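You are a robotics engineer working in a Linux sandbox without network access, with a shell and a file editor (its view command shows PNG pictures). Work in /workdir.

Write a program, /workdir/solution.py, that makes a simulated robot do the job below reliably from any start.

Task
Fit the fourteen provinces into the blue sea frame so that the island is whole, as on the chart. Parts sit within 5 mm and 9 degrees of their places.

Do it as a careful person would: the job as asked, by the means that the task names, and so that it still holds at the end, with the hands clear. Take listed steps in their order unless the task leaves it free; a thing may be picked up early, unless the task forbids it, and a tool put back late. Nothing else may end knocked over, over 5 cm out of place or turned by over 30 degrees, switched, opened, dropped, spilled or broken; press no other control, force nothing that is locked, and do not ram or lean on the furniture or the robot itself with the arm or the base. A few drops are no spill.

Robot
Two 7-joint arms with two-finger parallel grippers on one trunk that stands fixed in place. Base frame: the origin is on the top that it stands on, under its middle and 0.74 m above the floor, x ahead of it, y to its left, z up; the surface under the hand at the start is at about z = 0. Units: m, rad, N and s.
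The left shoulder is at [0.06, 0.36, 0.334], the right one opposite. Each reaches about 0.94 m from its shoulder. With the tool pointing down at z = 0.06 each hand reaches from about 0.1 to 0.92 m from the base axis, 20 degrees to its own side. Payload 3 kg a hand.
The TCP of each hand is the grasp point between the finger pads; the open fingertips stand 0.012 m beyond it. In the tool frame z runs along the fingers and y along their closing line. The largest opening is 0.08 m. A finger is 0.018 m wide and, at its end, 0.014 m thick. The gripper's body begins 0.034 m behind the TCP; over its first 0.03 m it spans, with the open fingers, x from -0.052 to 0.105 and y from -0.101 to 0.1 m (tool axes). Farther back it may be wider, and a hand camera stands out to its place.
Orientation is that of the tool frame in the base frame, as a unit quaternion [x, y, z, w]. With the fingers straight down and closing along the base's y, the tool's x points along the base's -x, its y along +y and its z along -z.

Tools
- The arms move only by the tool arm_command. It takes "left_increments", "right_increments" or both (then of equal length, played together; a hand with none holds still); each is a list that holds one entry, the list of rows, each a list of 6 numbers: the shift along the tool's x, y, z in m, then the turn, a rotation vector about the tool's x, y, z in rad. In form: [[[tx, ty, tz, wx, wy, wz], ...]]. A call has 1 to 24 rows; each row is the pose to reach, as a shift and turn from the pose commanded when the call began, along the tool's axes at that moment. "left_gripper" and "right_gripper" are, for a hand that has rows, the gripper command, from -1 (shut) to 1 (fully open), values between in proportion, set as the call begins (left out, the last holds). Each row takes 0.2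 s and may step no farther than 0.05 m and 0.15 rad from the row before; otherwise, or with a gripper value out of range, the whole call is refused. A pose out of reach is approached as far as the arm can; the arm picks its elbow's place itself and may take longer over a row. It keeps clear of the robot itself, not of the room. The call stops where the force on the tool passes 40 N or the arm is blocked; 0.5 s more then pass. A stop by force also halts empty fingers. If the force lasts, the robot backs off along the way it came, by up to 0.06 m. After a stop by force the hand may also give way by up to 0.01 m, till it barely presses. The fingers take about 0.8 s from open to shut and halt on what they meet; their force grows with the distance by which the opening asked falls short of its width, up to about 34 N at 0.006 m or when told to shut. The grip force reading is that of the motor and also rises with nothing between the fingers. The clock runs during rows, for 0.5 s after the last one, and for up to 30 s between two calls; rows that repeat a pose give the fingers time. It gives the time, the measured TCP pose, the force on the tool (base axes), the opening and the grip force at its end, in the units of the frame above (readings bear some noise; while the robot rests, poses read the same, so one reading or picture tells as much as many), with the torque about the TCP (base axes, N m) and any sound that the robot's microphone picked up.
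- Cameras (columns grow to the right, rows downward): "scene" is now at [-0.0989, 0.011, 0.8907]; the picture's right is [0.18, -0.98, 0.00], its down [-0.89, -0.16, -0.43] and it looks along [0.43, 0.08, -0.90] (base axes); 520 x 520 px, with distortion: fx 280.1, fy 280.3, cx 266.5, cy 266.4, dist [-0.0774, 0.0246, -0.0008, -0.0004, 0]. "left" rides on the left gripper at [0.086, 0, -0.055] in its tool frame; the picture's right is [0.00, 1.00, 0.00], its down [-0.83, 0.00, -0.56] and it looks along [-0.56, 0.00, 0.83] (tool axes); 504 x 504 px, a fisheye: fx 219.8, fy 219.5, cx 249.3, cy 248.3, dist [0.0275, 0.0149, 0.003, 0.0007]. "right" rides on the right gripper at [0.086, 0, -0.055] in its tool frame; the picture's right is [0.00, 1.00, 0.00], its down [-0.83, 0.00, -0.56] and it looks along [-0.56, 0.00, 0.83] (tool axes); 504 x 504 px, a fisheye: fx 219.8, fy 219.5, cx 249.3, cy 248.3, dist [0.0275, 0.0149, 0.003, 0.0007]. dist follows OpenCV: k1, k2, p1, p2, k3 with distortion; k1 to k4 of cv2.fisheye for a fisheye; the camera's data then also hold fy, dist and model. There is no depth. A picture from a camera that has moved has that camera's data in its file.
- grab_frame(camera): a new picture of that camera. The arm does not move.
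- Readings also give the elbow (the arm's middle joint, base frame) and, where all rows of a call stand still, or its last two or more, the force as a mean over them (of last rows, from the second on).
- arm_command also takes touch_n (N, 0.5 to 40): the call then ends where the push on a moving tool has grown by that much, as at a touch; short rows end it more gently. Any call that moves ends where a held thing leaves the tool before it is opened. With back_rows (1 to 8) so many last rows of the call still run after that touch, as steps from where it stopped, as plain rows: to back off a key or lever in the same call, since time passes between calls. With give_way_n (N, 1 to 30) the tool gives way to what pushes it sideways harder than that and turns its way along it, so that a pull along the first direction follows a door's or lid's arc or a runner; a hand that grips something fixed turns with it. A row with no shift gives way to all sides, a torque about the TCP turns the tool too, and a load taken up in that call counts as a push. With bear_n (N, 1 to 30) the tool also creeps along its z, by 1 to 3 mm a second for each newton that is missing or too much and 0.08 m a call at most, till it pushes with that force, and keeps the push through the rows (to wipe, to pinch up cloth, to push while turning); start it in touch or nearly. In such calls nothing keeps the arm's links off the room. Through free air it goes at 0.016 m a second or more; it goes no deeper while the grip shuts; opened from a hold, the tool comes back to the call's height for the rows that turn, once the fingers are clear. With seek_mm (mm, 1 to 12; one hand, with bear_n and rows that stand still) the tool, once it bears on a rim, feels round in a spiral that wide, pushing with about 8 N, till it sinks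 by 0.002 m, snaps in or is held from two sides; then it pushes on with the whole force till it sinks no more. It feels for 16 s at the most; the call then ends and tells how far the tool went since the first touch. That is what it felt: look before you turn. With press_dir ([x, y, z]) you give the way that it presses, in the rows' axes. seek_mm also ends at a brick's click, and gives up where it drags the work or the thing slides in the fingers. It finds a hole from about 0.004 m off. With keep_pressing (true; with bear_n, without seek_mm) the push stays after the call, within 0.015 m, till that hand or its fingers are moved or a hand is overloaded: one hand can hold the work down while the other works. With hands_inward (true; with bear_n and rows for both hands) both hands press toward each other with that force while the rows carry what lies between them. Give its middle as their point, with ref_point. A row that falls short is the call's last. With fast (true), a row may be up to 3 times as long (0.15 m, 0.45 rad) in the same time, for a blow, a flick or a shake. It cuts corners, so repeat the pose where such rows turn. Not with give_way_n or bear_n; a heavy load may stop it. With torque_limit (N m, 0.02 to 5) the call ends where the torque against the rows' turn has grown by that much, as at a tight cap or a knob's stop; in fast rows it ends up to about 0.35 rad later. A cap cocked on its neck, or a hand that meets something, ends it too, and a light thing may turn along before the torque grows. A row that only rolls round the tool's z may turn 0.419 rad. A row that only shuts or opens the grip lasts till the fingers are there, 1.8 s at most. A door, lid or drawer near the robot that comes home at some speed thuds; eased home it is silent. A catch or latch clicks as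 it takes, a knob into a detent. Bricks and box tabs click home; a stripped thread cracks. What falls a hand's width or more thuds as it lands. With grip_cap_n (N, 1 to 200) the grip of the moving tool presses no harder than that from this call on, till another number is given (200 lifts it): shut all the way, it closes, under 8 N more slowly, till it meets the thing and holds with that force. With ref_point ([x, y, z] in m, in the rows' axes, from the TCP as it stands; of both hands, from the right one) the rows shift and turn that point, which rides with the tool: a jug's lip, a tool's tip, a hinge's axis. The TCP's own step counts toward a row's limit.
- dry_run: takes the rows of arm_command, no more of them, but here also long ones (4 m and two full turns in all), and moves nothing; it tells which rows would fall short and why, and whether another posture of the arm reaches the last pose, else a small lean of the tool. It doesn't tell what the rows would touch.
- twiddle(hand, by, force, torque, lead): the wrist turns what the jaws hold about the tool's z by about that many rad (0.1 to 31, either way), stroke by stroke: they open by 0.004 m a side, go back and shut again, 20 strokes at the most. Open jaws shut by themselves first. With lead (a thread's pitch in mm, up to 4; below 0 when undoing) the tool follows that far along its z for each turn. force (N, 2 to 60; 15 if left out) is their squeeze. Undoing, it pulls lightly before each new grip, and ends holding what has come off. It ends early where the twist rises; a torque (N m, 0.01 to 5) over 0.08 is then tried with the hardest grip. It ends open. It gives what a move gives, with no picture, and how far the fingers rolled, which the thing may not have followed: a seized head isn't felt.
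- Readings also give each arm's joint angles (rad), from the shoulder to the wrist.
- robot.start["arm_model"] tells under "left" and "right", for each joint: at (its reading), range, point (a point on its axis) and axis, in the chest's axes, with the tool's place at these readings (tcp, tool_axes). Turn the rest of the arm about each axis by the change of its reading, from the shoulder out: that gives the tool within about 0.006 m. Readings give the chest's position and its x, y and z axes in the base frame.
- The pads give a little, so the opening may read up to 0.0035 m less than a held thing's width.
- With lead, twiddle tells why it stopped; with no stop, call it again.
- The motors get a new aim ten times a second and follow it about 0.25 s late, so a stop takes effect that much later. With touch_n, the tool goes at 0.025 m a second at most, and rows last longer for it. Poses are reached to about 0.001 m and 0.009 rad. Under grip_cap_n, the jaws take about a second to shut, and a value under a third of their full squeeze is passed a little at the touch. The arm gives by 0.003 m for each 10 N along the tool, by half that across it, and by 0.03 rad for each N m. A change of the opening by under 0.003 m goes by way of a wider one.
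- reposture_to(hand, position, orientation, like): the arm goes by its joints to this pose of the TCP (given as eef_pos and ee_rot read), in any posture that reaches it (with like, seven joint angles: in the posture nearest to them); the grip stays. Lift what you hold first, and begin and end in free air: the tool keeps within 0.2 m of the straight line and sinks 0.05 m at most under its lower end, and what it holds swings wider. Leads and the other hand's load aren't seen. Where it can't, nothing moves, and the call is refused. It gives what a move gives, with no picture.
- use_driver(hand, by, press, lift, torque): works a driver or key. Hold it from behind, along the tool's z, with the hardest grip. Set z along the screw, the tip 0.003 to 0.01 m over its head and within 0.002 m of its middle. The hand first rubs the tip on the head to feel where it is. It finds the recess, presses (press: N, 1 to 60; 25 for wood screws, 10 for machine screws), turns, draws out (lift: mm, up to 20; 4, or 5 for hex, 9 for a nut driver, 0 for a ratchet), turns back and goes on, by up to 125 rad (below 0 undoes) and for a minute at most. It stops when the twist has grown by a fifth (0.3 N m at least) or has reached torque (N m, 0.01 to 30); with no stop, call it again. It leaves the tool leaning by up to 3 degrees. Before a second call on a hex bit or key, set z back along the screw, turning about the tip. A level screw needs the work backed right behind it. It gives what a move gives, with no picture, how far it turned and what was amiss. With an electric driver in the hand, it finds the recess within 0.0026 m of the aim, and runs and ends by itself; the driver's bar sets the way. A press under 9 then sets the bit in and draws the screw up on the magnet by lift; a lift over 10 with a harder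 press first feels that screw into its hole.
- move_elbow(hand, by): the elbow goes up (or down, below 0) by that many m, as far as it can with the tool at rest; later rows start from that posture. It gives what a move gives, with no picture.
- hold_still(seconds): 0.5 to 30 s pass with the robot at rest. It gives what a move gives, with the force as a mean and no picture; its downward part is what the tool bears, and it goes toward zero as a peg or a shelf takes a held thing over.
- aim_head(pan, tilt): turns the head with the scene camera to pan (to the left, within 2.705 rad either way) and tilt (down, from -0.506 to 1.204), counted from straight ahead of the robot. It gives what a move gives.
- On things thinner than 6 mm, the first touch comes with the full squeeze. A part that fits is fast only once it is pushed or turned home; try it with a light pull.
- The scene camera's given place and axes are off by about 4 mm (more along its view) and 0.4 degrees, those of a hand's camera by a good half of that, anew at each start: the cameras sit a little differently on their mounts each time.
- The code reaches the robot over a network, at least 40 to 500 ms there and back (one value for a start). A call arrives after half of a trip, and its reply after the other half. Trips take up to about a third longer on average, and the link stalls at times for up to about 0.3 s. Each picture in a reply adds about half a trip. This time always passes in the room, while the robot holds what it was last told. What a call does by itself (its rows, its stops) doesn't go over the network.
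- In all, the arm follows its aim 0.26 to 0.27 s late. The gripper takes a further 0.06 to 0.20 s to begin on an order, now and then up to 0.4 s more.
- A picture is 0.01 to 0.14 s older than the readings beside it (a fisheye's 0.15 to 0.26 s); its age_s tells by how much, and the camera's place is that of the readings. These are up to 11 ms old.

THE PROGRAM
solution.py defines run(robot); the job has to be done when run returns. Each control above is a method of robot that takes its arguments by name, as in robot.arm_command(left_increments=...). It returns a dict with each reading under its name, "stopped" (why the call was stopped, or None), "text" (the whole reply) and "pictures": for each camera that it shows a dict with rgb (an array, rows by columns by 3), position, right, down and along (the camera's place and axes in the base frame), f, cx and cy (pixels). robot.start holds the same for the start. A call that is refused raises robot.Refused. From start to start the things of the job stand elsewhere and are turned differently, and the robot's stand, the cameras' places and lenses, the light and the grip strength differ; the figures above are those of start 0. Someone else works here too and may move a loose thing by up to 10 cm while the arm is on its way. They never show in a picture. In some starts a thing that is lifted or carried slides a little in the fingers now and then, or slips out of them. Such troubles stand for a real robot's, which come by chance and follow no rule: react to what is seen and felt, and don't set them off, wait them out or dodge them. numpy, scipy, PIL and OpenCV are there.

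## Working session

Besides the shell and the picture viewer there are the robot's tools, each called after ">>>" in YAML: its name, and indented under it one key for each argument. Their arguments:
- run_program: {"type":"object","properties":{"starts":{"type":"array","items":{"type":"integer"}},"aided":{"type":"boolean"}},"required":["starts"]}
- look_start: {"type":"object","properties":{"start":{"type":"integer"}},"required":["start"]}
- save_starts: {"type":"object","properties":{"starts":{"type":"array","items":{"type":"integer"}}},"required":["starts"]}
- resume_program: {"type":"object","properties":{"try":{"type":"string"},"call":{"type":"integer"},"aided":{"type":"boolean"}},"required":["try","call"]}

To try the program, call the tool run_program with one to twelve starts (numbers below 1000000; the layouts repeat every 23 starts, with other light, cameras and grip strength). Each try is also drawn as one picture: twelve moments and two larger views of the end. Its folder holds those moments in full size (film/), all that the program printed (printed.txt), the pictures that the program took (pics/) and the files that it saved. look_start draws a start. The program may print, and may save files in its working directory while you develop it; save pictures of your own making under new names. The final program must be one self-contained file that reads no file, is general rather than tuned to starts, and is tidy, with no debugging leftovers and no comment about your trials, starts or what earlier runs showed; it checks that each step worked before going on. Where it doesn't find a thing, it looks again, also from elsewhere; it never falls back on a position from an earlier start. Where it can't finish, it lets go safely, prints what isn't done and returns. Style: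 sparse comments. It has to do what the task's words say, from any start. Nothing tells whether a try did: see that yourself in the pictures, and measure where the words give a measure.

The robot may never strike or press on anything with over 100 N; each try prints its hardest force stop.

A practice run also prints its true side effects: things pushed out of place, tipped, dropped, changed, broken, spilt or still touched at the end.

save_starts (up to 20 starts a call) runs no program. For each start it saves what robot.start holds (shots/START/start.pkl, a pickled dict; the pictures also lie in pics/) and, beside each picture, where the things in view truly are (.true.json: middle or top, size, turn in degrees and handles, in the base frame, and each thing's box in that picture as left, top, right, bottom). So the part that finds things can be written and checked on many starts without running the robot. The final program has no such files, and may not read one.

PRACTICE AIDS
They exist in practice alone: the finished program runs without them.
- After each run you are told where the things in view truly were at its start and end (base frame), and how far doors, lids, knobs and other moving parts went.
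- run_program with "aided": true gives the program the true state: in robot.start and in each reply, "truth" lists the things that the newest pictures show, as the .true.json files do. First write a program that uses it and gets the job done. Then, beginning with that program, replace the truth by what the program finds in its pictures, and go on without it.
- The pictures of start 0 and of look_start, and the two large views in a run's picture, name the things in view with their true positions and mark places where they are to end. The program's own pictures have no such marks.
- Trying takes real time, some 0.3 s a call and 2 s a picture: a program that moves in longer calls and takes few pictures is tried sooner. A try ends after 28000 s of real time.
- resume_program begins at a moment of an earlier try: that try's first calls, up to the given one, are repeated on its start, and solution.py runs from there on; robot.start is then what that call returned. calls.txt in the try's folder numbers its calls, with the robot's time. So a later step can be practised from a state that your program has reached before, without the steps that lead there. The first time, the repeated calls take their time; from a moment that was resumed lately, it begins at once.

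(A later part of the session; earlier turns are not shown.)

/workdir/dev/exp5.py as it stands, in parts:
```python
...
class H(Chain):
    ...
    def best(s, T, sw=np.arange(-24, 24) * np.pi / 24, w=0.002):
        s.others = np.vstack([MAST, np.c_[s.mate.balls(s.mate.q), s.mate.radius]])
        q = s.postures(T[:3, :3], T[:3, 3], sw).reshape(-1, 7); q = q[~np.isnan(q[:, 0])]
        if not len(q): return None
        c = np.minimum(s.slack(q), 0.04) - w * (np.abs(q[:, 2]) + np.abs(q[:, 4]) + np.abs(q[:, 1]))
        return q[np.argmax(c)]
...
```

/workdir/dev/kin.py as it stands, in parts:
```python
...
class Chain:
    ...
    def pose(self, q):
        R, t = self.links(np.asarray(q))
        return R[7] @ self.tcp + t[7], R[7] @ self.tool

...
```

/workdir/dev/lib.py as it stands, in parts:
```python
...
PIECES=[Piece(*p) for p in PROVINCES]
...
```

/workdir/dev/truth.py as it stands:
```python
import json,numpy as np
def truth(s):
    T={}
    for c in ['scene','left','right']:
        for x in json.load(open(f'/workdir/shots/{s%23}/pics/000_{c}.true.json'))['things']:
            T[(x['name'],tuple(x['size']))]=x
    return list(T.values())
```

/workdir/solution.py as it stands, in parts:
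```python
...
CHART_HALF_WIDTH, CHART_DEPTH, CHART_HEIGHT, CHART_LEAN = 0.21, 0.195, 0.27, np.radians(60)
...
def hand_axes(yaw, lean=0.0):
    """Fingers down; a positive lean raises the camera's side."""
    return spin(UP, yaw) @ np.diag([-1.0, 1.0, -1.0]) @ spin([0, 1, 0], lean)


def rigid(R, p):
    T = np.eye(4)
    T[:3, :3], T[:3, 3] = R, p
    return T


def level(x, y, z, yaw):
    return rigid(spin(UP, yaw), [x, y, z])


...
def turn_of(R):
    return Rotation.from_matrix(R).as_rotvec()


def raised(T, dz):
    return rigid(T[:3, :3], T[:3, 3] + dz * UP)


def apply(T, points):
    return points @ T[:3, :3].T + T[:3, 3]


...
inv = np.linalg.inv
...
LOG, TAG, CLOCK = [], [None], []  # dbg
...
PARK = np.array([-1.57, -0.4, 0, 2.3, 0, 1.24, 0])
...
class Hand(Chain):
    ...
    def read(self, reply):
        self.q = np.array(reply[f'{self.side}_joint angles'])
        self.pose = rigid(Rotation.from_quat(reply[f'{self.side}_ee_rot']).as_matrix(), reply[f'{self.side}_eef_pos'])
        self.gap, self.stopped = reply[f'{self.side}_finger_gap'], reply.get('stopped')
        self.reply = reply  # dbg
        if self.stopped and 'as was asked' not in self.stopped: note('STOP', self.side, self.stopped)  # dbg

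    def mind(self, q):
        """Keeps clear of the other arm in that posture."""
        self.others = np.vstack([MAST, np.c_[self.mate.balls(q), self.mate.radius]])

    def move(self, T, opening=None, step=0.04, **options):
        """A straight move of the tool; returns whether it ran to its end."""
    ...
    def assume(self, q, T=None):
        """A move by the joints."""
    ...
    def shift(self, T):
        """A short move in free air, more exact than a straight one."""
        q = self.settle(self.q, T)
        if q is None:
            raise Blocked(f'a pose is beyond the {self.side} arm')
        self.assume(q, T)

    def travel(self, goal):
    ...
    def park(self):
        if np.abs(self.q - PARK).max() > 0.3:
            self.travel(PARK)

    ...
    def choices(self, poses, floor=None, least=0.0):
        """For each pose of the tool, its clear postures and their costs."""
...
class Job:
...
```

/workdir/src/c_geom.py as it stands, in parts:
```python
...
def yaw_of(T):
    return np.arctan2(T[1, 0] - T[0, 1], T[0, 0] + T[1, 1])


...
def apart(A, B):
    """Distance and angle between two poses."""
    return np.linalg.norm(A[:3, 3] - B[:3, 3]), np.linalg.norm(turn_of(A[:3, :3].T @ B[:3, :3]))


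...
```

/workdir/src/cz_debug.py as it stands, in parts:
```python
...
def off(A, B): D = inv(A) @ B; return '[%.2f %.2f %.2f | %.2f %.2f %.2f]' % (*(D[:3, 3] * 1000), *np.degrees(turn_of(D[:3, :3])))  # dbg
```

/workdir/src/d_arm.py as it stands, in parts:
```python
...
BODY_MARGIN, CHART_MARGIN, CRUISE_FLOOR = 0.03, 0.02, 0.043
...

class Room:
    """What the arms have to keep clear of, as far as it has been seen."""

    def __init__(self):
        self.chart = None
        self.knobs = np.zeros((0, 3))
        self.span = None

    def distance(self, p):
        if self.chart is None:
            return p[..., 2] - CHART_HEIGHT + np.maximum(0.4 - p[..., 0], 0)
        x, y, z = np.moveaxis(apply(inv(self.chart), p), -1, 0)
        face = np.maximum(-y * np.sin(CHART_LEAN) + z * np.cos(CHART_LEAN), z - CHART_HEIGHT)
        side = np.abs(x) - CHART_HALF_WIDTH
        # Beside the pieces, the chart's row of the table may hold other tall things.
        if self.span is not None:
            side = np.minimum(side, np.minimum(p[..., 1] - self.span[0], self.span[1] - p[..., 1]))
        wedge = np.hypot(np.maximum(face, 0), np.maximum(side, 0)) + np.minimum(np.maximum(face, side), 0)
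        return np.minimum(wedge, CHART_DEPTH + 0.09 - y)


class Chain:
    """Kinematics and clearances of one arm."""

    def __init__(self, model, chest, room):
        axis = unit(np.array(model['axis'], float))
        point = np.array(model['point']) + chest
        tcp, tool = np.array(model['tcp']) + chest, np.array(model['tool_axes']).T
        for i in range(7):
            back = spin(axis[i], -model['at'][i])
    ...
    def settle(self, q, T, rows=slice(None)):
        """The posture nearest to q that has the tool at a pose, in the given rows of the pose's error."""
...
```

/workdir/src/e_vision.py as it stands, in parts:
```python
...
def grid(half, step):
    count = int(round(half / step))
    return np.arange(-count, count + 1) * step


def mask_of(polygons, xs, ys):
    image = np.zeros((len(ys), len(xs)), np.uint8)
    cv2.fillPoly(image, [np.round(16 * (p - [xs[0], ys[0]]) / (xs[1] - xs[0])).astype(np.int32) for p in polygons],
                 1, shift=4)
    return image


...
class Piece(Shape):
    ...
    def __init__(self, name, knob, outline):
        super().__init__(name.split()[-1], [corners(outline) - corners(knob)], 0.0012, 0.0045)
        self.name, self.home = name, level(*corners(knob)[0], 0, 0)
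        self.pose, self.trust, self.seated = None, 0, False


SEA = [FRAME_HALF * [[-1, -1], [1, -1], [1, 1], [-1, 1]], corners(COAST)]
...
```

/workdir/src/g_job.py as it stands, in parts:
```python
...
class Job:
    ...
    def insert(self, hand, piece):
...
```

View /workdir/dev/m0.png

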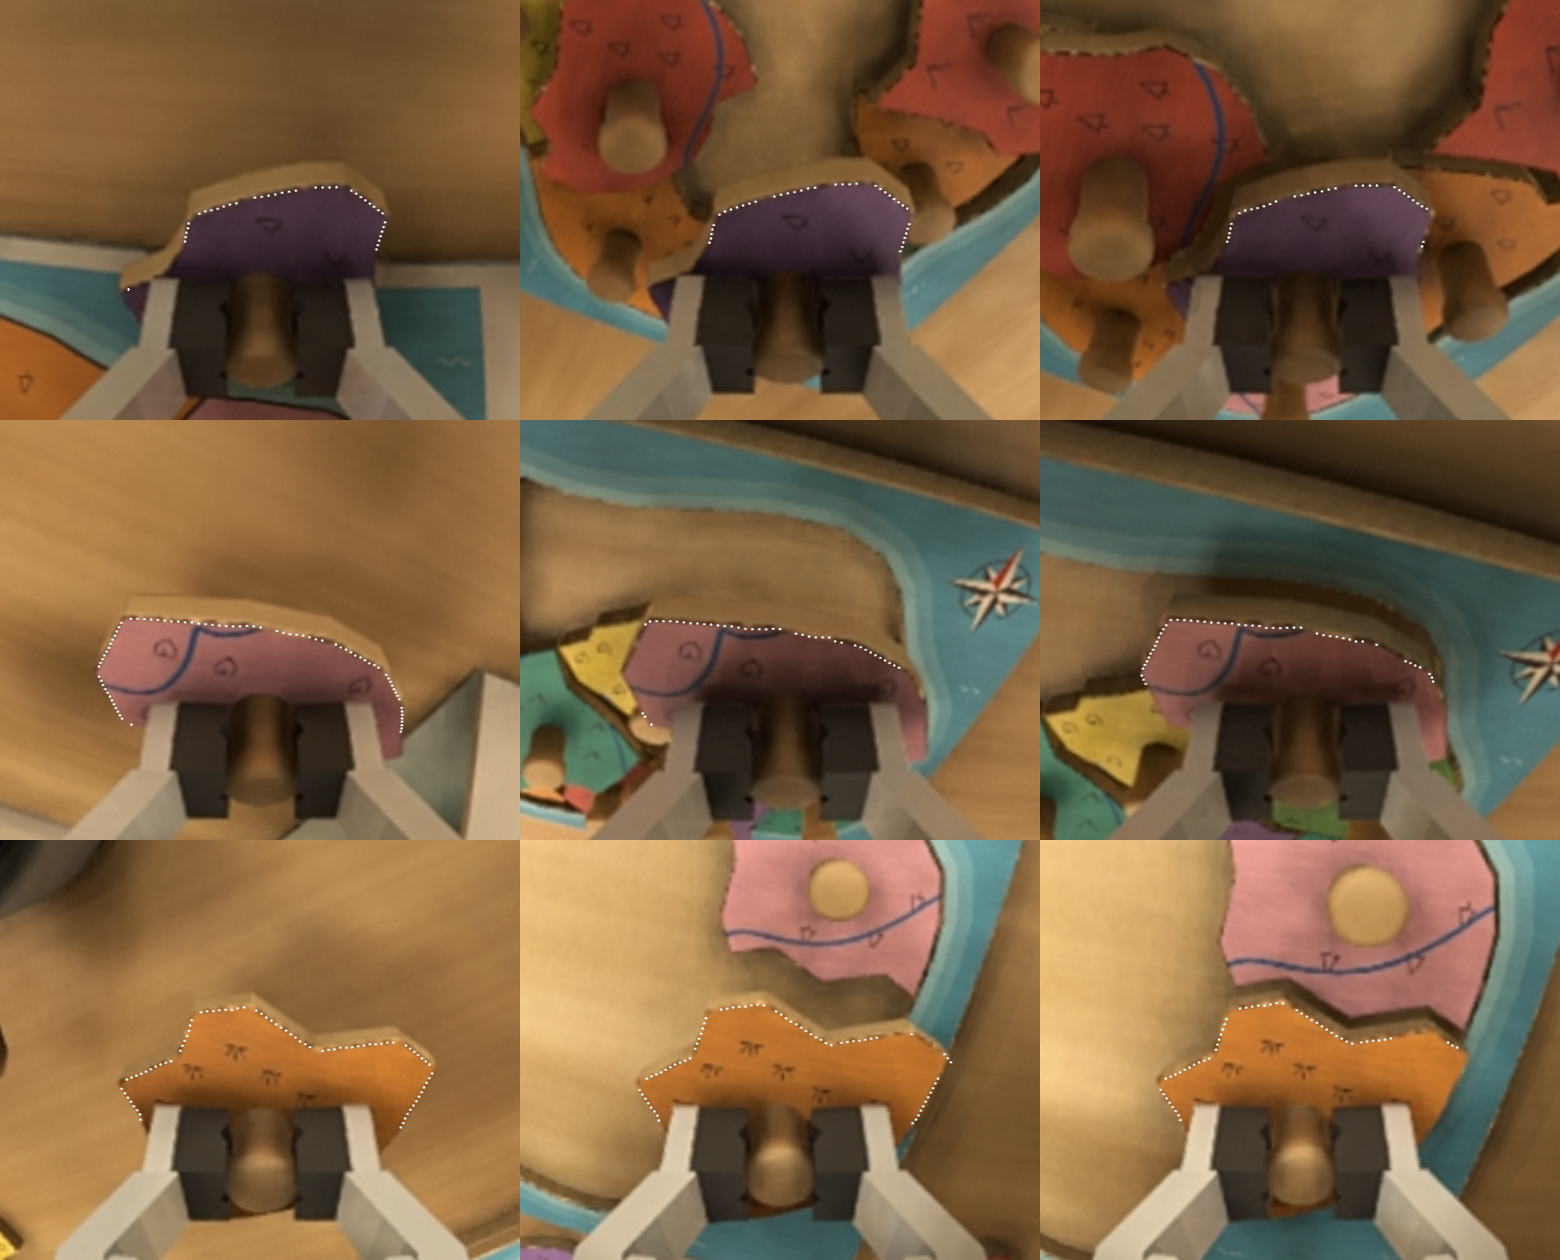

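```bash
cd /workdir && cat build.sh && python3 - <<'E'
import re
s=open('src/d_arm.py').read()
old=s[s.index('class Room:'):s.index('class Chain:')]
new='''class Room:
    """What the arms have to keep clear of, as far as it has been seen."""

    def __init__(self):
        self.chart, self.span, self.knobs = None, None, np.zeros((0, 3))
        self.wall = 0.68

    def distance(self, p):
        if self.chart is None:
            return np.minimum(p[..., 2] - CHART_HEIGHT + np.maximum(0.4 - p[..., 0], 0), self.wall + 0.05 - p[..., 0])
        x, y, z = np.moveaxis(apply(inv(self.chart), p), -1, 0)
        face = np.maximum(-y * np.sin(CHART_LEAN) + z * np.cos(CHART_LEAN), z - CHART_HEIGHT)
        side = np.abs(x) - CHART_HALF_WIDTH
        # Beside the pieces, the chart's row of the table may hold other tall things.
        if self.span is not None:
            side = np.minimum(side, np.minimum(p[..., 1] - self.span[0], self.span[1] - p[..., 1]))
        wedge = np.hypot(np.maximum(face, 0), np.maximum(side, 0)) + np.minimum(np.maximum(face, side), 0)
        return np.minimum(wedge, self.wall + CHART_MARGIN - p[..., 0] - 0.1 * z)


'''
open('src/d_arm.py','w').write(s.replace(old,new))
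E
cat > dev/e1.py <<'E'

def run(robot):
    job = Job(robot); CLOCK[:] = job.hands
    job.room.chart=level(0.544,0.087,0,-np.pi/2); job.room.wall=0.738
    for hand in job.hands:
        hand.move(raised(hand.pose, 0.36 - hand.pose[2, 3]), 0.014)
    for hand,pts in zip(job.hands,([(0.34,0.09,0.3,0),(0.3,0.2,2.0,0.3),(0.38,0.0,-1.0,0)],[(0.34,0.15,1.0,0),(0.28,0.05,-0.5,-0.25)])):
        hand.mate.park()
        for x,y,yaw,lean in pts:
            T=rigid(hand_axes(yaw,lean),[x,y,0.09])
            hand.mind(PARK)
            qs,c=hand.choices([T])[0]
            q=qs[c.argmin()]
            hand.travel(q)
            def err(G): return '%s %s'%((hand.pose[:3,3]-G[:3,3])*1000,np.degrees(turn_of(hand.pose[:3,:3]@G[:3,:3].T)).round(2))
            print('==',hand.side,x,y,q)
            def home():
                hand.assume(hand.settle(q,raised(T,.01)),raised(T,.01)); hand.assume(q,T); print(' home',err(T),hand.q-q)
            home()
            d=T[:3,:3].T@[0,0,-0.002]
            for k in range(1,7):
                hand.read(robot.arm_command(**{hand.side+'_increments':[[[*d.tolist(),0,0,0]]]}))
                print(' row',k,err(raised(T,-.002*k)),hand.q-q)
            home()
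            for k in range(1,7):
                G=raised(T,-.002*k); hand.shift(G); print(' rep',k,err(G),hand.q-q,hand.reply['clock'])
            home()
            hand.read(robot.arm_command(touch_n=3,**{hand.side+'_increments':[[[*(d*k*1.5).tolist(),0,0,0] for k in (1,2,3,4)]]}))
            print(' touch',err(raised(T,-.012)),hand.q-q)
            home()
            for dx,dy in ((.5,0),(1,0),(1.5,0),(1.5,.5),(1.5,1),(1.5,1.5),(0,0)):
                G=rigid(T[:3,:3],T[:3,3]+[dx/1000,dy/1000,0]); hand.shift(G); print(' side',dx,dy,err(G))
    print(hand.reply['text'])
E
./build.sh && cat dev/e1.py >> solution.py
```

```text
#!/bin/bash
cd /workdir
if [ "$1" = final ]; then cat src/*.py | grep -v '# dbg$' | python3 dev/tidy.py > solution.py; else cat src/*.py > solution.py; fi
python3 -m py_compile solution.py && wc -l solution.py
954 solution.py
```

>>> run_program:
  starts: [0]
  aided: true

```text
start 0: the program ran to its end; ended at 163 s after 160 calls; force stops 0; side effects: none; picture: runs/011_start0/film.png
truly, at the start (base frame, m): blue sea frame middle [0.337, 0.09, 0.009], turned -90.0 degrees; yellow province piece middle [0.228, 0.284, 0.014], turned -177.0 degrees; green province piece middle [0.518, 0.516, 0.014], turned -78.0 degrees; pink province piece middle [0.543, -0.209, 0.014], turned 102.0 degrees; orange province piece middle [0.116, 0.044, 0.014], turned -129.0 degrees; purple province piece middle [0.49, 0.114, 0.014], turned 157.0 degrees; red province piece middle [0.442, 0.288, 0.014], turned -69.0 degrees; teal province piece middle [0.572, 0.387, 0.014], turned -130.0 degrees; yellow province piece middle [0.15, -0.12, 0.014], turned -112.0 degrees; green province piece middle [0.236, -0.263, 0.014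], turned -82.0 degrees; pink province piece middle [0.235, 0.429, 0.014], turned -116.0 degrees; orange province piece middle [0.49, 0.198, 0.014], turned 90.0 degrees; red province piece middle [0.112, 0.22, 0.014], turned 35.0 degrees; purple province piece middle [0.434, -0.268, 0.014], turned -47.0 degrees; teal province piece middle [0.286, -0.108, 0.014], turned 176.0 degrees; island chart middle [0.641, 0.09, 0.133], turned -90.0 degrees
truly, at the end (base frame, m): blue sea frame middle [0.337, 0.09, 0.009], turned -90.0 degrees; yellow province piece middle [0.228, 0.284, 0.014], turned -177.0 degrees; green province piece middle [0.518, 0.516, 0.014], turned -78.0 degrees; pink province piece middle [0.543, -0.209, 0.014], turned 102.0 degrees; orange province piece middle [0.116, 0.044, 0.014], turned -129.0 degrees; purple province piece middle [0.49, 0.114, 0.014], turned 157.0 degrees; red province piece middle [0.442, 0.288, 0.014], turned -69.0 degrees; teal province piece middle [0.572, 0.387, 0.014], turned -130.0 degrees; yellow province piece middle [0.15, -0.12, 0.014], turned -112.0 degrees; green province piece middle [0.236, -0.263, 0.014], turned -82.0 degrees; pink province piece middle [0.235, 0.429, 0.014], turned -116.0 degrees; orange province piece middle [0.49, 0.198, 0.014], turned 90.0 degrees; red province piece middle [0.112, 0.22, 0.014], turned 35.0 degrees; purple province piece middle [0.434, -0.268, 0.014], turned -47.0 degrees; teal province piece middle [0.286, -0.108, 0.014], turned 176.0 degrees; island chart middle [0.641, 0.09, 0.133], turned -90.0 degrees
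048  0.001  0.042 -0.004 -0.026 -0.007  0.018]
 row 3 [0.8 0.8 1. ] [-0.03 -0.02  0.04] [-0.051  0.005  0.047 -0.006 -0.022 -0.01   0.016]
 row 4 [-0.2  0.4  0.4] [-0.11  0.12  0.02] [-0.053  0.01   0.053 -0.004 -0.017 -0.015  0.016]
 row 5 [0.2 0.6 0.5] [-0.11  0.12  0.02] [-0.058  0.017  0.06  -0.006 -0.012 -0.021  0.014]
 row 6 [0.1 0.4 0.7] [-0.03 -0.02  0.04] [-0.063  0.022  0.065 -0.006 -0.007 -0.024  0.011]
 home [0.1 0.  0.3] [-0.11  0.12  0.02] [-0.035 -0.015  0.03  -0.001 -0.042  0.002  0.028]
 rep 1 [-0.1 -0.1 -0.2] [-0.03 -0.02  0.04] [-0.041 -0.008  0.037 -0.001 -0.035 -0.003  0.026] 147.9
 rep 2 [ 0.  -0.2  0.1] [-0.03 -0.02  0.04] [-0.048 -0.002  0.044 -0.001 -0.029 -0.008  0.023] 148.7
 rep 3 [-0.3 -0.1  0.7] [-0.03 -0.02  0.04] [-0.051  0.003  0.047 -0.002 -0.026 -0.012  0.021] 149.5
 rep 4 [-0.2  0.   0.5] [-0.11  0.12  0.02] [-0.056  0.008  0.054 -0.002 -0.021 -0.017  0.018] 150.3
 rep 5 [ 0.   0.  -0.1] [-0.03 -0.02  0.04] [-0.034  0.025  0.039 -0.004  0.019 -0.022 -0.01 ] 151.2
 rep 6 [-0.2  0.3  0. ] [-0.03 -0.02  0.04] [-0.039  0.031  0.046 -0.006  0.025 -0.028 -0.012] 152.0
 home [ 0.  -0.1  0.7] [-0.11  0.12  0.02] [-0.007 -0.006  0.006 -0.001 -0.012  0.004  0.009]
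 touch [-0.1  0.5  0.9] [-0.11  0.12  0.02] [-0.041  0.029  0.046 -0.006  0.019 -0.024 -0.009]
 home [-0.1  0.3  0.3] [-0.11  0.12  0.02] [-0.011 -0.006  0.011 -0.001 -0.014  0.004  0.011]
 side 0.5 0 [0.4 0.6 0.4] [-0.03 -0.02  0.04]
 side 1 0 [-0.1  0.6  0.4] [-0.03 -0.02  0.04]
 side 1.5 0 [-0.1  0.1  0.2] [-0.03 -0.02  0.04]
 side 1.5 0.5 [-0.3 -0.2  0.2] [-0.03 -0.02  0.04]
 side 1.5 1 [-0.4  0.1  0.3] [-0.03 -0.02  0.04]
 side 1.5 1.5 [-0.4 -0.5  0.3] [-0.03 -0.02  0.04]
 side 0 0 [0.2 0.1 0.1] [-0.03 -0.02  0.04]
clock: 162.7
left_eef_pos: [0.061, 0.7905, 0.4039]
left_ee_rot: [-0.706, 0.708, 0.001, 0.0]
left_wrist_force: [0.6, 0.4, 0.1]
left_torque: [-0.03, -0.01, 0.03]
left_finger_gap: 0.0145
left_grasp_force: 0.1
left_joint angles: [-1.548, -0.401, -0.017, 2.302, -0.009, 1.241, 0.005]
left_elbow: [0.0576, 0.3114, 0.6587]
right_eef_pos: [0.2802, 0.0501, 0.0901]
right_ee_rot: [0.245, 0.961, -0.031, 0.121]
right_wrist_force: [0.6, -0.2, -0.1]
right_torque: [0.0, 0.0, 0.02]
right_finger_gap: 0.0144
right_grasp_force: 0.0
right_joint angles: [1.951, 0.356, -0.773, 2.499, -0.003, 0.415, 1.707]
right_elbow: [0.0516, -0.1849, 0.6115]
chest position: [-0.0001, -0.0001, 0.3341]
chest axes: [[1.0, 0.0, 0.0], [0.0, 1.0, 0.0], [0.0, 0.0, 1.0]]
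head pan, tilt: [0.178, 1.122]
```

```bash
cd /workdir && head -125 runs/011_start0/printed.txt | cut -c1-150
```

```text
== left 0.34 0.09 [ 0.768  0.093 -0.001  2.757  0.     0.292  1.067]
 home [ 0.1  0.3 -0.1] [0.11 0.02 0.19] [-0.018 -0.     0.017 -0.001 -0.009  0.003  0.01 ]
 row 1 [ 0.   0.  -1.1] [0.11 0.02 0.19] [-0.018  0.01   0.017 -0.003 -0.01  -0.008  0.012]
 row 2 [ 0.4 -1.3  0.2] [0.11 0.02 0.19] [-0.018  0.015  0.017 -0.006 -0.01  -0.009  0.013]
 row 3 [ 0.4 -0.9  1. ] [0.11 0.02 0.19] [-0.018  0.02   0.017 -0.006 -0.01  -0.013  0.013]
 row 4 [ 0.2 -0.8  0.7] [0.11 0.02 0.19] [-0.018  0.027  0.017 -0.006 -0.012 -0.02   0.013]
 row 5 [ 0.7 -0.6  0.6] [0.11 0.02 0.19] [-0.018  0.036  0.017 -0.008 -0.012 -0.027  0.013]
 row 6 [ 1.3 -0.6  0.3] [0.11 0.02 0.19] [-0.019  0.045  0.015 -0.01  -0.012 -0.034  0.012]
 home [0.  0.3 0.2] [0.11 0.02 0.19] [-0.021 -0.     0.02  -0.001 -0.01   0.003  0.012]
 rep 1 [0.  0.1 0.2] [0.11 0.02 0.19] [-0.021  0.006  0.02  -0.001 -0.01  -0.004  0.012] 18.3
 rep 2 [-0.1  0.3  0.2] [0.11 0.02 0.19] [-0.021  0.013  0.018 -0.003 -0.012 -0.009  0.012] 19.1
 rep 3 [0.1 0.4 0. ] [0.11 0.02 0.19] [-0.021  0.02   0.018 -0.003 -0.012 -0.016  0.012] 19.9
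 rep 4 [ 0.3  0.2 -0.1] [0.11 0.02 0.19] [-0.021  0.027  0.018 -0.005 -0.012 -0.021  0.013] 20.7
 rep 5 [0.1 0.3 0. ] [0.11 0.02 0.19] [-0.021  0.036  0.018 -0.005 -0.014 -0.028  0.013] 21.5
 rep 6 [ 0.4  0.1 -0.1] [0.11 0.02 0.19] [-0.021  0.045  0.018 -0.006 -0.014 -0.037  0.013] 22.3
 home [-0.1  0.4  0.5] [0.11 0.02 0.19] [-0.024 -0.002  0.022  0.001 -0.01   0.003  0.012]
 touch [-1.  -0.2  0. ] [0.11 0.02 0.19] [-0.023  0.041  0.022 -0.005 -0.016 -0.037  0.019]
 home [-0.3  0.   0. ] [0.23 0.03 0.19] [-0.028 -0.     0.025 -0.001 -0.012  0.003  0.013]
 side 0.5 0 [0.1 0.2 0.2] [0.11 0.02 0.19]
 side 1 0 [-0.4  0.2  0.2] [0.11 0.02 0.19]
 side 1.5 0 [0.2 0.3 0.2] [0.11 0.02 0.19]
 side 1.5 0.5 [ 0.1 -0.2  0.2] [0.11 0.02 0.19]
 side 1.5 1 [ 0.   0.6 -0.1] [0.11 0.02 0.19]
 side 1.5 1.5 [ 0.1  0.  -0.1] [0.11 0.02 0.19]
 side 0 0 [ 0.4 -0.1  0.1] [0.11 0.02 0.19]
== left 0.3 0.2 [ 0.652 -0.044  0.161  2.931  1.86   0.107  0.967]
 home [0.  0.1 0.1] [-0.04 -0.01  0.02] [-0.01  -0.001  0.008  0.001  0.004 -0.001 -0.002]
 row 1 [-0.1  0.4 -0.2] [-0.05  0.02  0.18] [-0.011  0.011  0.008 -0.008  0.028 -0.001 -0.032]
 row 2 [-0.2  0.2  0.6] [-0.05  0.02  0.18] [-0.015  0.02   0.008 -0.013  0.049 -0.001 -0.054]
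 row 3 [ 0.1  0.2 -0.6] [-0.04 -0.01  0.02] [-0.018  0.037  0.007 -0.027  0.09   0.001 -0.101]
 row 4 [-1.1  0.9 -0.8] [-0.05  0.02  0.18] [-0.02   0.046  0.005 -0.032  0.121  0.001 -0.136]
 row 5 [0.  1.  0.2] [-0.05  0.02  0.18] [-0.024  0.053  0.001 -0.037  0.126  0.003 -0.148]
 row 6 [-0.2  0.   0.2] [-0.05  0.02  0.18] [-0.024  0.065  0.001 -0.046  0.152  0.001 -0.176]
 home [ 0.3 -0.2  0.3] [-0.04 -0.01  0.02] [-0.015 -0.001  0.015 -0.001  0.001 -0.001  0.002]
 rep 1 [0.3 0.  0. ] [-0.05  0.02  0.18] [-0.018  0.011  0.014 -0.008  0.027 -0.001 -0.028] 47.2
 rep 2 [ 0.3  0.  -0.2] [-0.05  0.02  0.18] [-0.02   0.021  0.014 -0.016  0.053 -0.001 -0.059] 48.0
 rep 3 [0.4 0.  0.1] [-0.05  0.02  0.18] [-0.024  0.034  0.012 -0.025  0.081  0.001 -0.093] 48.9
 rep 4 [ 0.4 -0.2 -0.2] [-0.05  0.02  0.18] [-0.027  0.046  0.01  -0.034  0.105  0.001 -0.122] 49.7
 rep 5 [ 0.4  0.  -0.2] [-0.05  0.02  0.18] [-0.029  0.056  0.008 -0.041  0.133  0.001 -0.155] 50.5
 rep 6 [ 0.3  0.  -0.4] [-0.05  0.02  0.18] [-0.031  0.068  0.005 -0.048  0.156  0.003 -0.182] 51.4
 home [ 0.6 -0.4  0.3] [-0.04 -0.01  0.02] [-0.02   0.     0.021 -0.001  0.002 -0.001  0.   ]
 touch [1.  0.7 0.3] [-0.04 -0.01  0.02] [-0.038  0.065  0.01  -0.046  0.147  0.003 -0.176]
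 home [-0.2 -0.4  0.1] [-0.04 -0.01  0.02] [-0.025 -0.001  0.027 -0.001  0.004 -0.001 -0.002]
 side 0.5 0 [ 0.4 -0.1  0. ] [-0.05  0.02  0.18]
 side 1 0 [-0.1 -0.1  0. ] [-0.05  0.02  0.18]
 side 1.5 0 [0.5 0.2 0. ] [-0.05  0.02  0.18]
 side 1.5 0.5 [ 0.5 -0.3  0. ] [-0.05  0.02  0.18]
 side 1.5 1 [0.  0.2 0. ] [-0.05  0.02  0.18]
 side 1.5 1.5 [ 0.  -0.4  0. ] [-0.05  0.02  0.18]
 side 0 0 [ 0.4 -0.3  0. ] [-0.05  0.02  0.18]
== left 0.38 0.0 [ 0.844  0.273 -0.     2.458  0.     0.411 -0.156]
 home [ 0.5 -0.1 -0.5] [ 0.26 -0.01 -0.09] [-0.029  0.003  0.026 -0.004 -0.026  0.004  0.02 ]
 row 1 [ 0.1 -0.1  0. ] [ 0.26 -0.01 -0.09] [-0.029  0.006  0.026 -0.004 -0.026 -0.001  0.02 ]
 row 2 [ 0.1 -0.1  0. ] [ 0.26 -0.01 -0.09] [-0.029  0.011  0.026 -0.004 -0.028 -0.006  0.02 ]
 row 3 [ 0.3  0.1 -0.3] [ 0.26 -0.01 -0.09] [-0.029  0.017  0.026 -0.004 -0.028 -0.01   0.022]
 row 4 [ 0.4 -0.3 -0.5] [ 0.26 -0.01 -0.09] [-0.029  0.024  0.026 -0.006 -0.03  -0.015  0.022]
 row 5 [ 0.2 -0.  -0.4] [ 0.26 -0.01 -0.09] [-0.029  0.029  0.026 -0.008 -0.03  -0.02   0.022]
 row 6 [ 0.1  0.1 -0.7] [ 0.26 -0.01 -0.09] [-0.029  0.036  0.026 -0.008 -0.03  -0.027  0.022]
 home [ 0.2 -0.  -0.1] [ 0.26 -0.01 -0.09] [-0.034  0.001  0.031 -0.002 -0.03   0.004  0.022]
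 rep 1 [ 0.   0.  -0.1] [ 0.26 -0.01 -0.09] [-0.034  0.006  0.031 -0.002 -0.03  -0.001  0.022] 76.2
 rep 2 [ 0.   0.  -0.1] [ 0.26 -0.01 -0.09] [-0.034  0.011  0.03  -0.004 -0.031 -0.006  0.023] 77.0
 rep 3 [ 0.3  0.1 -0.6] [ 0.26 -0.01 -0.09] [-0.034  0.018  0.03  -0.006 -0.031 -0.011  0.023] 77.8
 rep 4 [0.3 0.  0.4] [ 0.26 -0.01 -0.09] [-0.034  0.022  0.03  -0.006 -0.031 -0.013  0.023] 78.6
 rep 5 [ 0.4 -0.1  0.3] [ 0.26 -0.01 -0.09] [-0.034  0.027  0.03  -0.008 -0.033 -0.018  0.023] 79.4
 rep 6 [ 0.2 -0.2 -0.1] [ 0.26 -0.01 -0.09] [-0.034  0.034  0.03  -0.008 -0.033 -0.024  0.025] 80.2
 home [ 0.   0.  -0.3] [ 0.26 -0.01 -0.09] [-0.038  0.003  0.035 -0.004 -0.033  0.004  0.023]
 touch [ 0.3 -0.5  0. ] [ 0.26 -0.01 -0.09] [-0.038  0.034  0.033 -0.009 -0.037 -0.024  0.027]
 home [ 0.   0.1 -0.2] [ 0.26 -0.01 -0.09] [-0.043  0.001  0.038 -0.002 -0.035  0.004  0.025]
 side 0.5 0 [-0.5  0.1  0. ] [ 0.26 -0.01 -0.09]
 side 1 0 [0.1 0.3 0. ] [ 0.26 -0.01 -0.09]
 side 1.5 0 [-0.4  0.3  0. ] [ 0.26 -0.01 -0.09]
 side 1.5 0.5 [-0.4 -0.2  0.1] [ 0.26 -0.01 -0.09]
 side 1.5 1 [-0.4 -0.7  0. ] [ 0.26 -0.01 -0.09]
 side 1.5 1.5 [0.3 0.  0.1] [ 0.26 -0.01 -0.09]
 side 0 0 [ 0.2  0.1 -0.1] [ 0.26 -0.01 -0.09]
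  105 OTHER right [-0.242  0.037 -0.009  2.2   -0.003  0.901  0.037] [-0.508  0.035  0.26   2.204 -0.021  0.899  0.049] [0.062 0.063]
== right 0.34 0.15 [ 1.069  0.477 -0.     2.099  0.     0.566  0.069]
 home [-0.1 -0.5  0.1] [ 0.1   0.05 -0.07] [-0.025 -0.002  0.024  0.002 -0.016 -0.001  0.011]
 row 1 [-0.1 -0.5  0.2] [ 0.1   0.05 -0.07] [-0.025  0.003  0.024  0.002 -0.017 -0.004  0.011]
 row 2 [ 0.  -0.3  0.7] [ 0.1   0.05 -0.07] [-0.025  0.006  0.024  0.001 -0.017 -0.007  0.011]
 row 3 [ 0.  -1.7 -0.4] [ 0.1   0.05 -0.07] [-0.027  0.012  0.024  0.002 -0.017 -0.014  0.01 ]
 row 4 [ 0.8 -0.2 -0.2] [ 0.1   0.05 -0.07] [-0.027  0.019  0.024 -0.003 -0.017 -0.014  0.01 ]
 row 5 [-0.3 -0.4  0.5] [ 0.1   0.05 -0.07] [-0.025  0.02   0.024 -0.001 -0.017 -0.018  0.011]
 row 6 [-0.1 -0.5  0.2] [ 0.1   0.05 -0.07] [-0.025  0.024  0.024 -0.001 -0.017 -0.023  0.011]
 home [0.  0.1 0.6] [ 0.1   0.05 -0.07] [-0.029 -0.001  0.028 -0.001 -0.019  0.001  0.013]
 rep 1 [0.  0.2 0. ] [ 0.1   0.05 -0.07] [-0.029  0.005  0.028 -0.001 -0.021 -0.004  0.013] 119.6
 rep 2 [-0.3  0.1 -0.3] [ 0.1   0.05 -0.07] [-0.029  0.01   0.028 -0.001 -0.021 -0.007  0.015] 120.4
 rep 3 [-0.3  0.3 -0.3] [ 0.1   0.05 -0.07] [-0.029  0.013  0.028 -0.003 -0.021 -0.011  0.015] 121.2
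 rep 4 [-0.2  0.2 -0.5] [ 0.1   0.05 -0.07] [-0.029  0.019  0.028 -0.003 -0.021 -0.014  0.015] 122.0
 rep 5 [0.  0.1 0.7] [ 0.1   0.05 -0.07] [-0.029  0.02   0.028 -0.003 -0.021 -0.018  0.015] 122.8
 rep 6 [-0.3  0.4  0. ] [ 0.1   0.05 -0.07] [-0.029  0.027  0.028 -0.005 -0.023 -0.021  0.015] 123.7
 home [-0.1  0.1  0.5] [ 0.1   0.05 -0.07] [-0.032 -0.001  0.031 -0.001 -0.023  0.001  0.017]
 touch [-0.6 -0.9 -0.8] [ 0.1   0.05 -0.07] [-0.034  0.026  0.031  0.001 -0.026 -0.025  0.018]
 home [ 0.   0.3 -0.2] [ 0.1   0.05 -0.07] [-0.038  0.001  0.037 -0.001 -0.028  0.001  0.018]
 side 0.5 0 [-0.6  0.3  0.1] [ 0.1   0.05 -0.07]
 side 1 0 [0.1 0.2 0. ] [ 0.1   0.05 -0.07]
 side 1.5 0 [-0.5  0.3  0. ] [ 0.1   0.05 -0.07]
 side 1.5 0.5 [ 0.4  0.  -0.1] [ 0.1   0.05 -0.07]
 side 1.5 1 [ 0.3 -0.5 -0.1] [ 0.1   0.05 -0.07]
 side 1.5 1.5 [0.3 0.  0. ] [ 0.1   0.05 -0.07]
 side 0 0 [ 0.5  0.1 -0.4] [ 0.1   0.05 -0.07]
== right 0.28 0.05 [ 1.964  0.362 -0.784  2.5    0.012  0.415  1.698]
 home [0.2 0.6 0.4] [-0.11  0.12  0.02] [-0.034 -0.013  0.028 -0.002 -0.038  0.004  0.026]
 row 1 [0.1 0.4 0.3] [-0.03 -0.02  0.04] [-0.039 -0.006  0.034 -0.002 -0.031 -0.003  0.023]
 row 2 [1.1 0.9 0.4] [-0.03 -0.02  0.04] [-0.048  0.001  0.042 -0.004 -0.026 -0.007  0.018]
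 row 3 [0.8 0.8 1. ] [-0.03 -0.02  0.04] [-0.051  0.005  0.047 -0.006 -0.022 -0.01   0.016]
 row 4 [-0.2  0.4  0.4] [-0.11  0.12  0.02] [-0.053  0.01   0.053 -0.004 -0.017 -0.015  0.016]
 row 5 [0.2 0.6 0.5] [-0.11  0.12  0.02] [-0.058  0.017  0.06  -0.006 -0.012 -0.021  0.014]
 row 6 [0.1 0.4 0.7] [-0.03 -0.02  0.04] [-0.063  0.022  0.065 -0.006 -0.007 -0.024  0.011]
 home [0.1 0.  0.3] [-0.11  0.12  0.02] [-0.035 -0.015  0.03  -0.001 -0.042  0.002  0.028]
 rep 1 [-0.1 -0.1 -0.2] [-0.03 -0.02  0.04] [-0.041 -0.008  0.037 -0.001 -0.035 -0.003  0.026] 147.9
 rep 2 [ 0.  -0.2  0.1] [-0.03 -0.02  0.04] [-0.048 -0.002  0.044 -0.001 -0.029 -0.008  0.023] 148.7
 rep 3 [-0.3 -0.1  0.7] [-0.03 -0.02  0.04] [-0.051  0.003  0.047 -0.002 -0.026 -0.012  0.021] 149.5
 rep 4 [-0.2  0.   0.5] [-0.11  0.12  0.02] [-0.056  0.008  0.054 -0.002 -0.021 -0.017  0.018] 150.3
 rep 5 [ 0.   0.  -0.1] [-0.03 -0.02  0.04] [-0.034  0.025  0.039 -0.004  0.019 -0.022 -0.01 ] 151.2
 rep 6 [-0.2  0.3  0. ] [-0.03 -0.02  0.04] [-0.039  0.031  0.046 -0.006  0.025 -0.028 -0.012] 152.0
 home [ 0.  -0.1  0.7] [-0.11  0.12  0.02] [-0.007 -0.006  0.006 -0.001 -0.012  0.004  0.009]
 touch [-0.1  0.5  0.9] [-0.11  0.12  0.02] [-0.041  0.029  0.046 -0.006  0.019 -0.024 -0.009]
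 home [-0.1  0.3  0.3] [-0.11  0.12  0.02] [-0.011 -0.006  0.011 -0.001 -0.014  0.004  0.011]
 side 0.5 0 [0.4 0.6 0.4] [-0.03 -0.02  0.04]
 side 1 0 [-0.1  0.6  0.4] [-0.03 -0.02  0.04]
 side 1.5 0 [-0.1  0.1  0.2] [-0.03 -0.02  0.04]
 side 1.5 0.5 [-0.3 -0.2  0.2] [-0.03 -0.02  0.04]
 side 1.5 1 [-0.4  0.1  0.3] [-0.03 -0.02  0.04]
 side 1.5 1.5 [-0.4 -0.5  0.3] [-0.03 -0.02  0.04]
```

```bash
cd /workdir && cat > src/ez_tray.py <<'E'

TOUCHING, ROOMY, LEEWAY = 0.0009, 0.003, 0.0026
CELL = 0.0002
TRIALS = np.stack(np.meshgrid(grid(0.0042, 0.0003), grid(0.0042, 0.0003), grid(0.036, 0.012)), -1).reshape(-1, 3)


def gaps(piece, others, coast):
    """For each trial pose about a piece's home, the gaps between its outline and other paint."""
    xs = grid(0.056, CELL)

    def mask(shape, T):
        return mask_of([apply(inv(piece.home) @ T, np.c_[shape, 0 * shape[:, 0]])[:, :2]], xs, xs)
    free = mask(SEA[1], np.eye(4)) if coast else np.ones((len(xs), len(xs)), np.uint8)
    for other, T in others:
        free &= 1 - mask(other.outlines[0], T)
    field = (cv2.distanceTransform(free, cv2.DIST_L2, 5) - cv2.distanceTransform(1 - free, cv2.DIST_L2, 5)) * CELL
    x, y = np.vstack([piece.points[:, :2], piece.outlines[0]]).T
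    dx, dy, turn = TRIALS.T[..., None]
    return cv2.remap(field, *(np.float32((v - xs[0]) / CELL) for v in (x + dx - turn * y, y + dy + turn * x)), cv2.INTER_LINEAR)


def way_in(piece, pieces):
    """Where in the frame a piece goes down most freely, where it then leaves the most room for those to come,
    and its play on the way down."""
    others = [other for other in pieces if other is not piece and apart(other.home, piece.home)[0] < 0.1]
    gap = gaps(piece, [(other, other.seat) for other in others if other.seat is not None], True).min(1)
    ahead = gaps(piece, [(other, other.home) for other in others if other.seat is None], False)
    off_home = np.linalg.norm(TRIALS * [1, 1, 0.03], axis=1)
    near = off_home < LEEWAY
    cost = np.log(np.exp(-ahead / 0.0012).mean(1) + 0.002) + 60 * off_home
    rest = np.argmin(np.where(near & (gap >= min(TOUCHING, gap[near].max())), cost, np.inf))
    entry = np.argmax(np.minimum(gap, ROOMY) - 0.08 * np.linalg.norm((TRIALS - TRIALS[rest]) * [1, 1, 0.03], axis=1))
    return [piece.home @ level(x, y, 0, turn) for x, y, turn in TRIALS[[entry, rest]]] + [gap[entry] - TOUCHING]
E
sed -i 's/self.pose, self.trust, self.seated = None, 0, False/self.pose, self.trust, self.seated, self.seat = None, 0, False, None/' src/e_vision.py
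cat > dev/t9.py <<'E'
exec(open('/workdir/dev/lib.py').read())
def sim(order,noise=0,rng=None,verbose=False):
    for p in PIECES: p.seat=None
    out=[]
    for i in order:
        p=PIECES[i]
        e,r,play=way_in(p,PIECES)
        if noise: 
            r=r@level(*rng.normal(0,noise,2),0,rng.normal(0,noise/0.05))
            # contact keeps it out of its neighbours
            gap=gaps(p,[(o,o.seat) for o in PIECES if o.seat is not None],True).min(1)
            D=inv(p.home)@r; d=np.linalg.norm((TRIALS-[D[0,3],D[1,3],yaw_of(D)])*[1,1,.03],axis=1)
            x,y,t=TRIALS[np.argmin(np.where(gap>=min(0.00075,gap.max()),d,9))]; r=p.home@level(x,y,0,t)
        p.seat=r; out.append(play)
        if verbose: print('%-18s play %.2f'%(p.name,play*1000),off(p.home,e),off(p.home,r))
    return np.array(out)
if __name__=='__main__':
    t=time.time(); sim(range(14),verbose=True); print(time.time()-t)
    rng=np.random.default_rng(0)
    R=np.array([sim(range(14),0.0005,rng) for _ in range(8)])*1000; print(R.mean(0),R.min(0))
E
python3 dev/t9.py
```

```text
south-west pink    play 2.09 [1.50 1.50 0.00 | 0.00 0.00 0.00] [-0.30 -0.30 0.00 | 0.00 0.00 0.00]
western orange     play 0.49 [0.00 0.30 0.00 | 0.00 0.00 -0.69] [-0.60 0.00 0.00 | 0.00 0.00 0.69]
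north-west yellow  play 2.13 [4.20 -2.10 0.00 | 0.00 0.00 -1.38] [-0.30 0.60 0.00 | 0.00 0.00 0.00]
inland red         play 2.18 [3.90 -1.80 0.00 | 0.00 0.00 0.69] [-0.60 0.90 0.00 | 0.00 0.00 0.00]
southern orange    play 2.14 [3.60 1.80 0.00 | 0.00 0.00 0.69] [-0.30 -0.30 0.00 | 0.00 0.00 0.00]
southern red       play 2.14 [2.40 3.60 0.00 | 0.00 0.00 2.06] [-0.30 -0.90 0.00 | 0.00 0.00 -0.69]
south-east teal    play 2.10 [-1.20 1.50 0.00 | 0.00 0.00 0.00] [0.60 -0.60 0.00 | 0.00 0.00 0.00]
eastern green      play 2.10 [-3.30 2.10 0.00 | 0.00 0.00 0.69] [0.90 -0.30 0.00 | 0.00 0.00 -1.38]
western purple     play 0.53 [0.00 0.30 0.00 | 0.00 0.00 0.00] [-0.60 0.30 0.00 | 0.00 0.00 0.69]
inland teal        play 2.09 [3.60 2.70 0.00 | 0.00 0.00 -0.69] [-0.60 -0.30 0.00 | 0.00 0.00 -0.69]
eastern purple     play 0.59 [0.30 -0.30 0.00 | 0.00 0.00 -0.69] [0.60 -0.90 0.00 | 0.00 0.00 -0.69]
inland yellow      play 1.66 [-0.90 3.90 0.00 | 0.00 0.00 -2.06] [0.30 -1.20 0.00 | 0.00 0.00 0.00]
northern green     play 0.53 [0.30 0.30 0.00 | 0.00 0.00 -0.69] [-0.60 0.30 0.00 | 0.00 0.00 0.00]
north-east pink    play 0.70 [0.00 0.00 0.00 | 0.00 0.00 0.69] [0.00 0.00 0.00 | 0.00 0.00 0.00]
1.6021757125854492
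[2.0938 0.4626 1.8818 2.0671 2.1472 2.1011 2.0969 2.1202 0.1147 1.7354 0.2501 1.3276 0.2182 0.365 ] [ 2.0938  0.2594  1.3756  1.7502  2.1026  1.9876  2.0969  2.0823 -0.0906  0.6904 -0.4229  0.456  -1.14   -0.5562]
```

```bash
cd /workdir && cat > dev/t10.py <<'E'
exec(open('/workdir/dev/lib.py').read())
from scipy.optimize import linprog
import scipy.sparse as sp
OUT=[(p.outlines[0]+p.home[:2,3])*1000 for p in PIECES]+[SEA[1]*1000]
CEN=[p.home[:2,3]*1000 for p in PIECES]+[np.zeros(2)]
def near(P,O):
    a=O;d=np.roll(O,-1,0)-O
    t=np.clip(((P[:,None]-a)*d).sum(-1)/(d*d).sum(-1),0,1); F=a+t[...,None]*d
    D=np.linalg.norm(P[:,None]-F,axis=-1); return D,F
C={}
for i in range(15):
    for j in range(15):
        if i==j: continue
        D,F=near(OUT[i],OUT[j])
        for k,e in zip(*np.nonzero(D<4)):
            # local minima along the other outline only, or both edges of a concave corner
            n=(OUT[i][k]-F[k,e])/D[k,e]; p=OUT[i][k]
            ed=OUT[j][(e+1)%len(OUT[j])]-OUT[j][e]
            interior=abs(n@ed)<1e-6
            if not interior and D[k,e]>D[k].min()+1e-9: continue
            row=lambda c:np.array([n[0],n[1],((p-c)[0]*n[1]-(p-c)[1]*n[0])/30])
            C.setdefault((min(i,j),max(i,j)),[]).append((D[k,e],*((row(CEN[i]),-row(CEN[j])) if i<j else (-row(CEN[j]),row(CEN[i])))))
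C={k:tuple(np.array(x) for x in zip(*v)) for k,v in C.items()}
def lp(order,lee=2.2,touch=0.9,full=False):
    rank={p:k for k,p in enumerate(order)}; rank[14]=-1
    # variables: seat 42, entry 42, play 14, worst 1, play2 14
    rows=[];rhs=[]
    N=113
    for (i,j),(d,a,b) in C.items():
        A=np.zeros((len(d),N)); A[:,3*i:3*i+3]=-a
        if j<14: A[:,3*j:3*j+3]=-b
        rows.append(A);rhs.append(d-touch)
        A=np.zeros((len(d),N))
        if rank[i]>rank[j]:
            A[:,42+3*i:45+3*i]=-a; A[:,84+i]=1
            if j<14: A[:,3*j:3*j+3]=-b
        else:
            A[:,42+3*j:45+3*j]=-b; A[:,84+j]=1; A[:,3*i:3*i+3]=-a
        rows.append(A);rhs.append(d-touch)
    A=np.zeros((14,N));A[:,98]=1;A[:,84:98]=-np.eye(14);rows.append(A);rhs.append(np.zeros(14))
    A=np.zeros((14,N));A[:,99:]=np.eye(14);A[:,84:98]=-np.eye(14);rows.append(A);rhs.append(np.zeros(14))
    c=np.zeros(N);c[98]=-3;c[84:98]=-.3;c[99:]=-1
    bounds=[(-lee,lee),(-lee,lee),(-1.5,1.5)]*14+[(-4.5,4.5),(-4.5,4.5),(-1.8,1.8)]*14+[(None,2.0)]*15+[(None,1.3)]*14
    r=linprog(c,sp.csr_matrix(np.vstack(rows)),np.concatenate(rhs),bounds=bounds)
    return r.x if full else (-r.fun,r.x[84:98][list(order)])
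if __name__=='__main__':
    print(sum(len(v[0]) for v in C.values()), np.percentile([v[0].min() for v in C.values()],[0,10,50,90]))
    t=time.time();print(lp(range(14)),time.time()-t)
    rng=np.random.default_rng(int(sys.argv[1]))
    o=list(rng.permutation(14));s,pl=lp(o);best=(s,o,pl);t0=time.time();TT=200
    while time.time()-t0<TT:
        n=list(o);x=n.pop(rng.integers(14));n.insert(rng.integers(14),x)
        s2,pl=lp(n)
        if s2>s+0.4*(1-(time.time()-t0)/TT)*np.log(rng.random()):
            o,s=n,s2
            if s>best[0]: best=(s,o,pl)
    print(best[0],[int(i) for i in best[1]]);[print('  %-18s %.2f'%(PIECES[i].name,p)) for i,p in zip(best[1],best[2])]
E
python3 dev/t10.py 0 > /tmp/a0 & python3 dev/t10.py 1 > /tmp/a1; wait; cat /tmp/a0 /tmp/a1
```

```text
509 [0.8354 1.1197 1.3254 1.5993]
(24.031168102638482, array([2.    , 0.8262, 2.    , 2.    , 1.591 , 2.    , 2.    , 2.    , 0.7288, 2.    , 0.7288, 2.    , 0.7288, 0.7314])) 0.04123353958129883
24.776935590492695 [6, 2, 12, 3, 10, 5, 7, 13, 11, 1, 9, 4, 0, 8]
  south-east teal    2.00
  north-west yellow  2.00
  northern green     2.00
  inland red         2.00
  eastern purple     2.00
  southern red       2.00
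  eastern green      0.97
  north-east pink    0.86
  inland yellow      1.08
  western orange     1.30
  inland teal        0.93
  southern orange    2.00
  south-west pink    0.83
  western purple     0.96
509 [0.8354 1.1197 1.3254 1.5993]
(24.031168102638482, array([2.    , 0.8262, 2.    , 2.    , 1.591 , 2.    , 2.    , 2.    , 0.7288, 2.    , 0.7288, 2.    , 0.7288, 0.7314])) 0.029061555862426758
24.466836136618227 [6, 2, 10, 1, 5, 3, 4, 0, 12, 7, 13, 8, 11, 9]
  south-east teal    2.00
  north-west yellow  2.00
  eastern purple     2.00
  western orange     2.00
  southern red       1.98
  inland red         2.00
  southern orange    2.00
  south-west pink    0.76
  northern green     1.22
  eastern green      1.01
  north-east pink    0.95
  western purple     0.91
  inland yellow      1.11
  inland teal        0.89
```

```bash
cd /workdir && sed -i 's/^def lp(order,lee=2.2,touch=0.9/C={k:(np.where(v[0]<2.0,1.6,v[0]),v[1],v[2]) for k,v in C.items()}\ndef lp(order,lee=2.2,touch=0.8/; s/\[(None,1.3)\]/[(None,1.6)]/; s/TT=200/TT=150/' dev/t10.py && (python3 dev/t10.py 0 > /tmp/a0 & python3 dev/t10.py 1 > /tmp/a1; wait; cat /tmp/a0 /tmp/a1)
```

```text
509 [1.6 1.6 1.6 1.6]
(29.2505897096494, array([2.    , 1.0856, 2.    , 2.    , 1.7901, 2.    , 2.    , 2.    , 0.9865, 2.    , 0.9865, 2.    , 0.9865, 0.9965])) 0.0367131233215332
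31.075595405776202 [6, 10, 7, 5, 4, 0, 1, 13, 8, 11, 9, 12, 2, 3]
  south-east teal    2.00
  eastern purple     2.00
  eastern green      1.18
  southern red       2.00
  southern orange    2.00
  south-west pink    1.40
  western orange     1.18
  north-east pink    2.00
  western purple     1.60
  inland yellow      1.58
  inland teal        1.18
  northern green     1.63
  north-west yellow  1.37
  inland red         1.60
509 [1.6 1.6 1.6 1.6]
(29.2505897096494, array([2.    , 1.0856, 2.    , 2.    , 1.7901, 2.    , 2.    , 2.    , 0.9865, 2.    , 0.9865, 2.    , 0.9865, 0.9965])) 0.03753161430358887
32.221577184588405 [6, 10, 7, 13, 5, 11, 9, 12, 2, 3, 4, 1, 8, 0]
  south-east teal    2.00
  eastern purple     2.00
  eastern green      1.25
  north-east pink    2.00
  southern red       2.00
  inland yellow      1.45
  inland teal        1.82
  northern green     2.00
  north-west yellow  1.60
  inland red         1.66
  southern orange    2.00
  western orange     2.00
  western purple     1.25
  south-west pink    1.25
```

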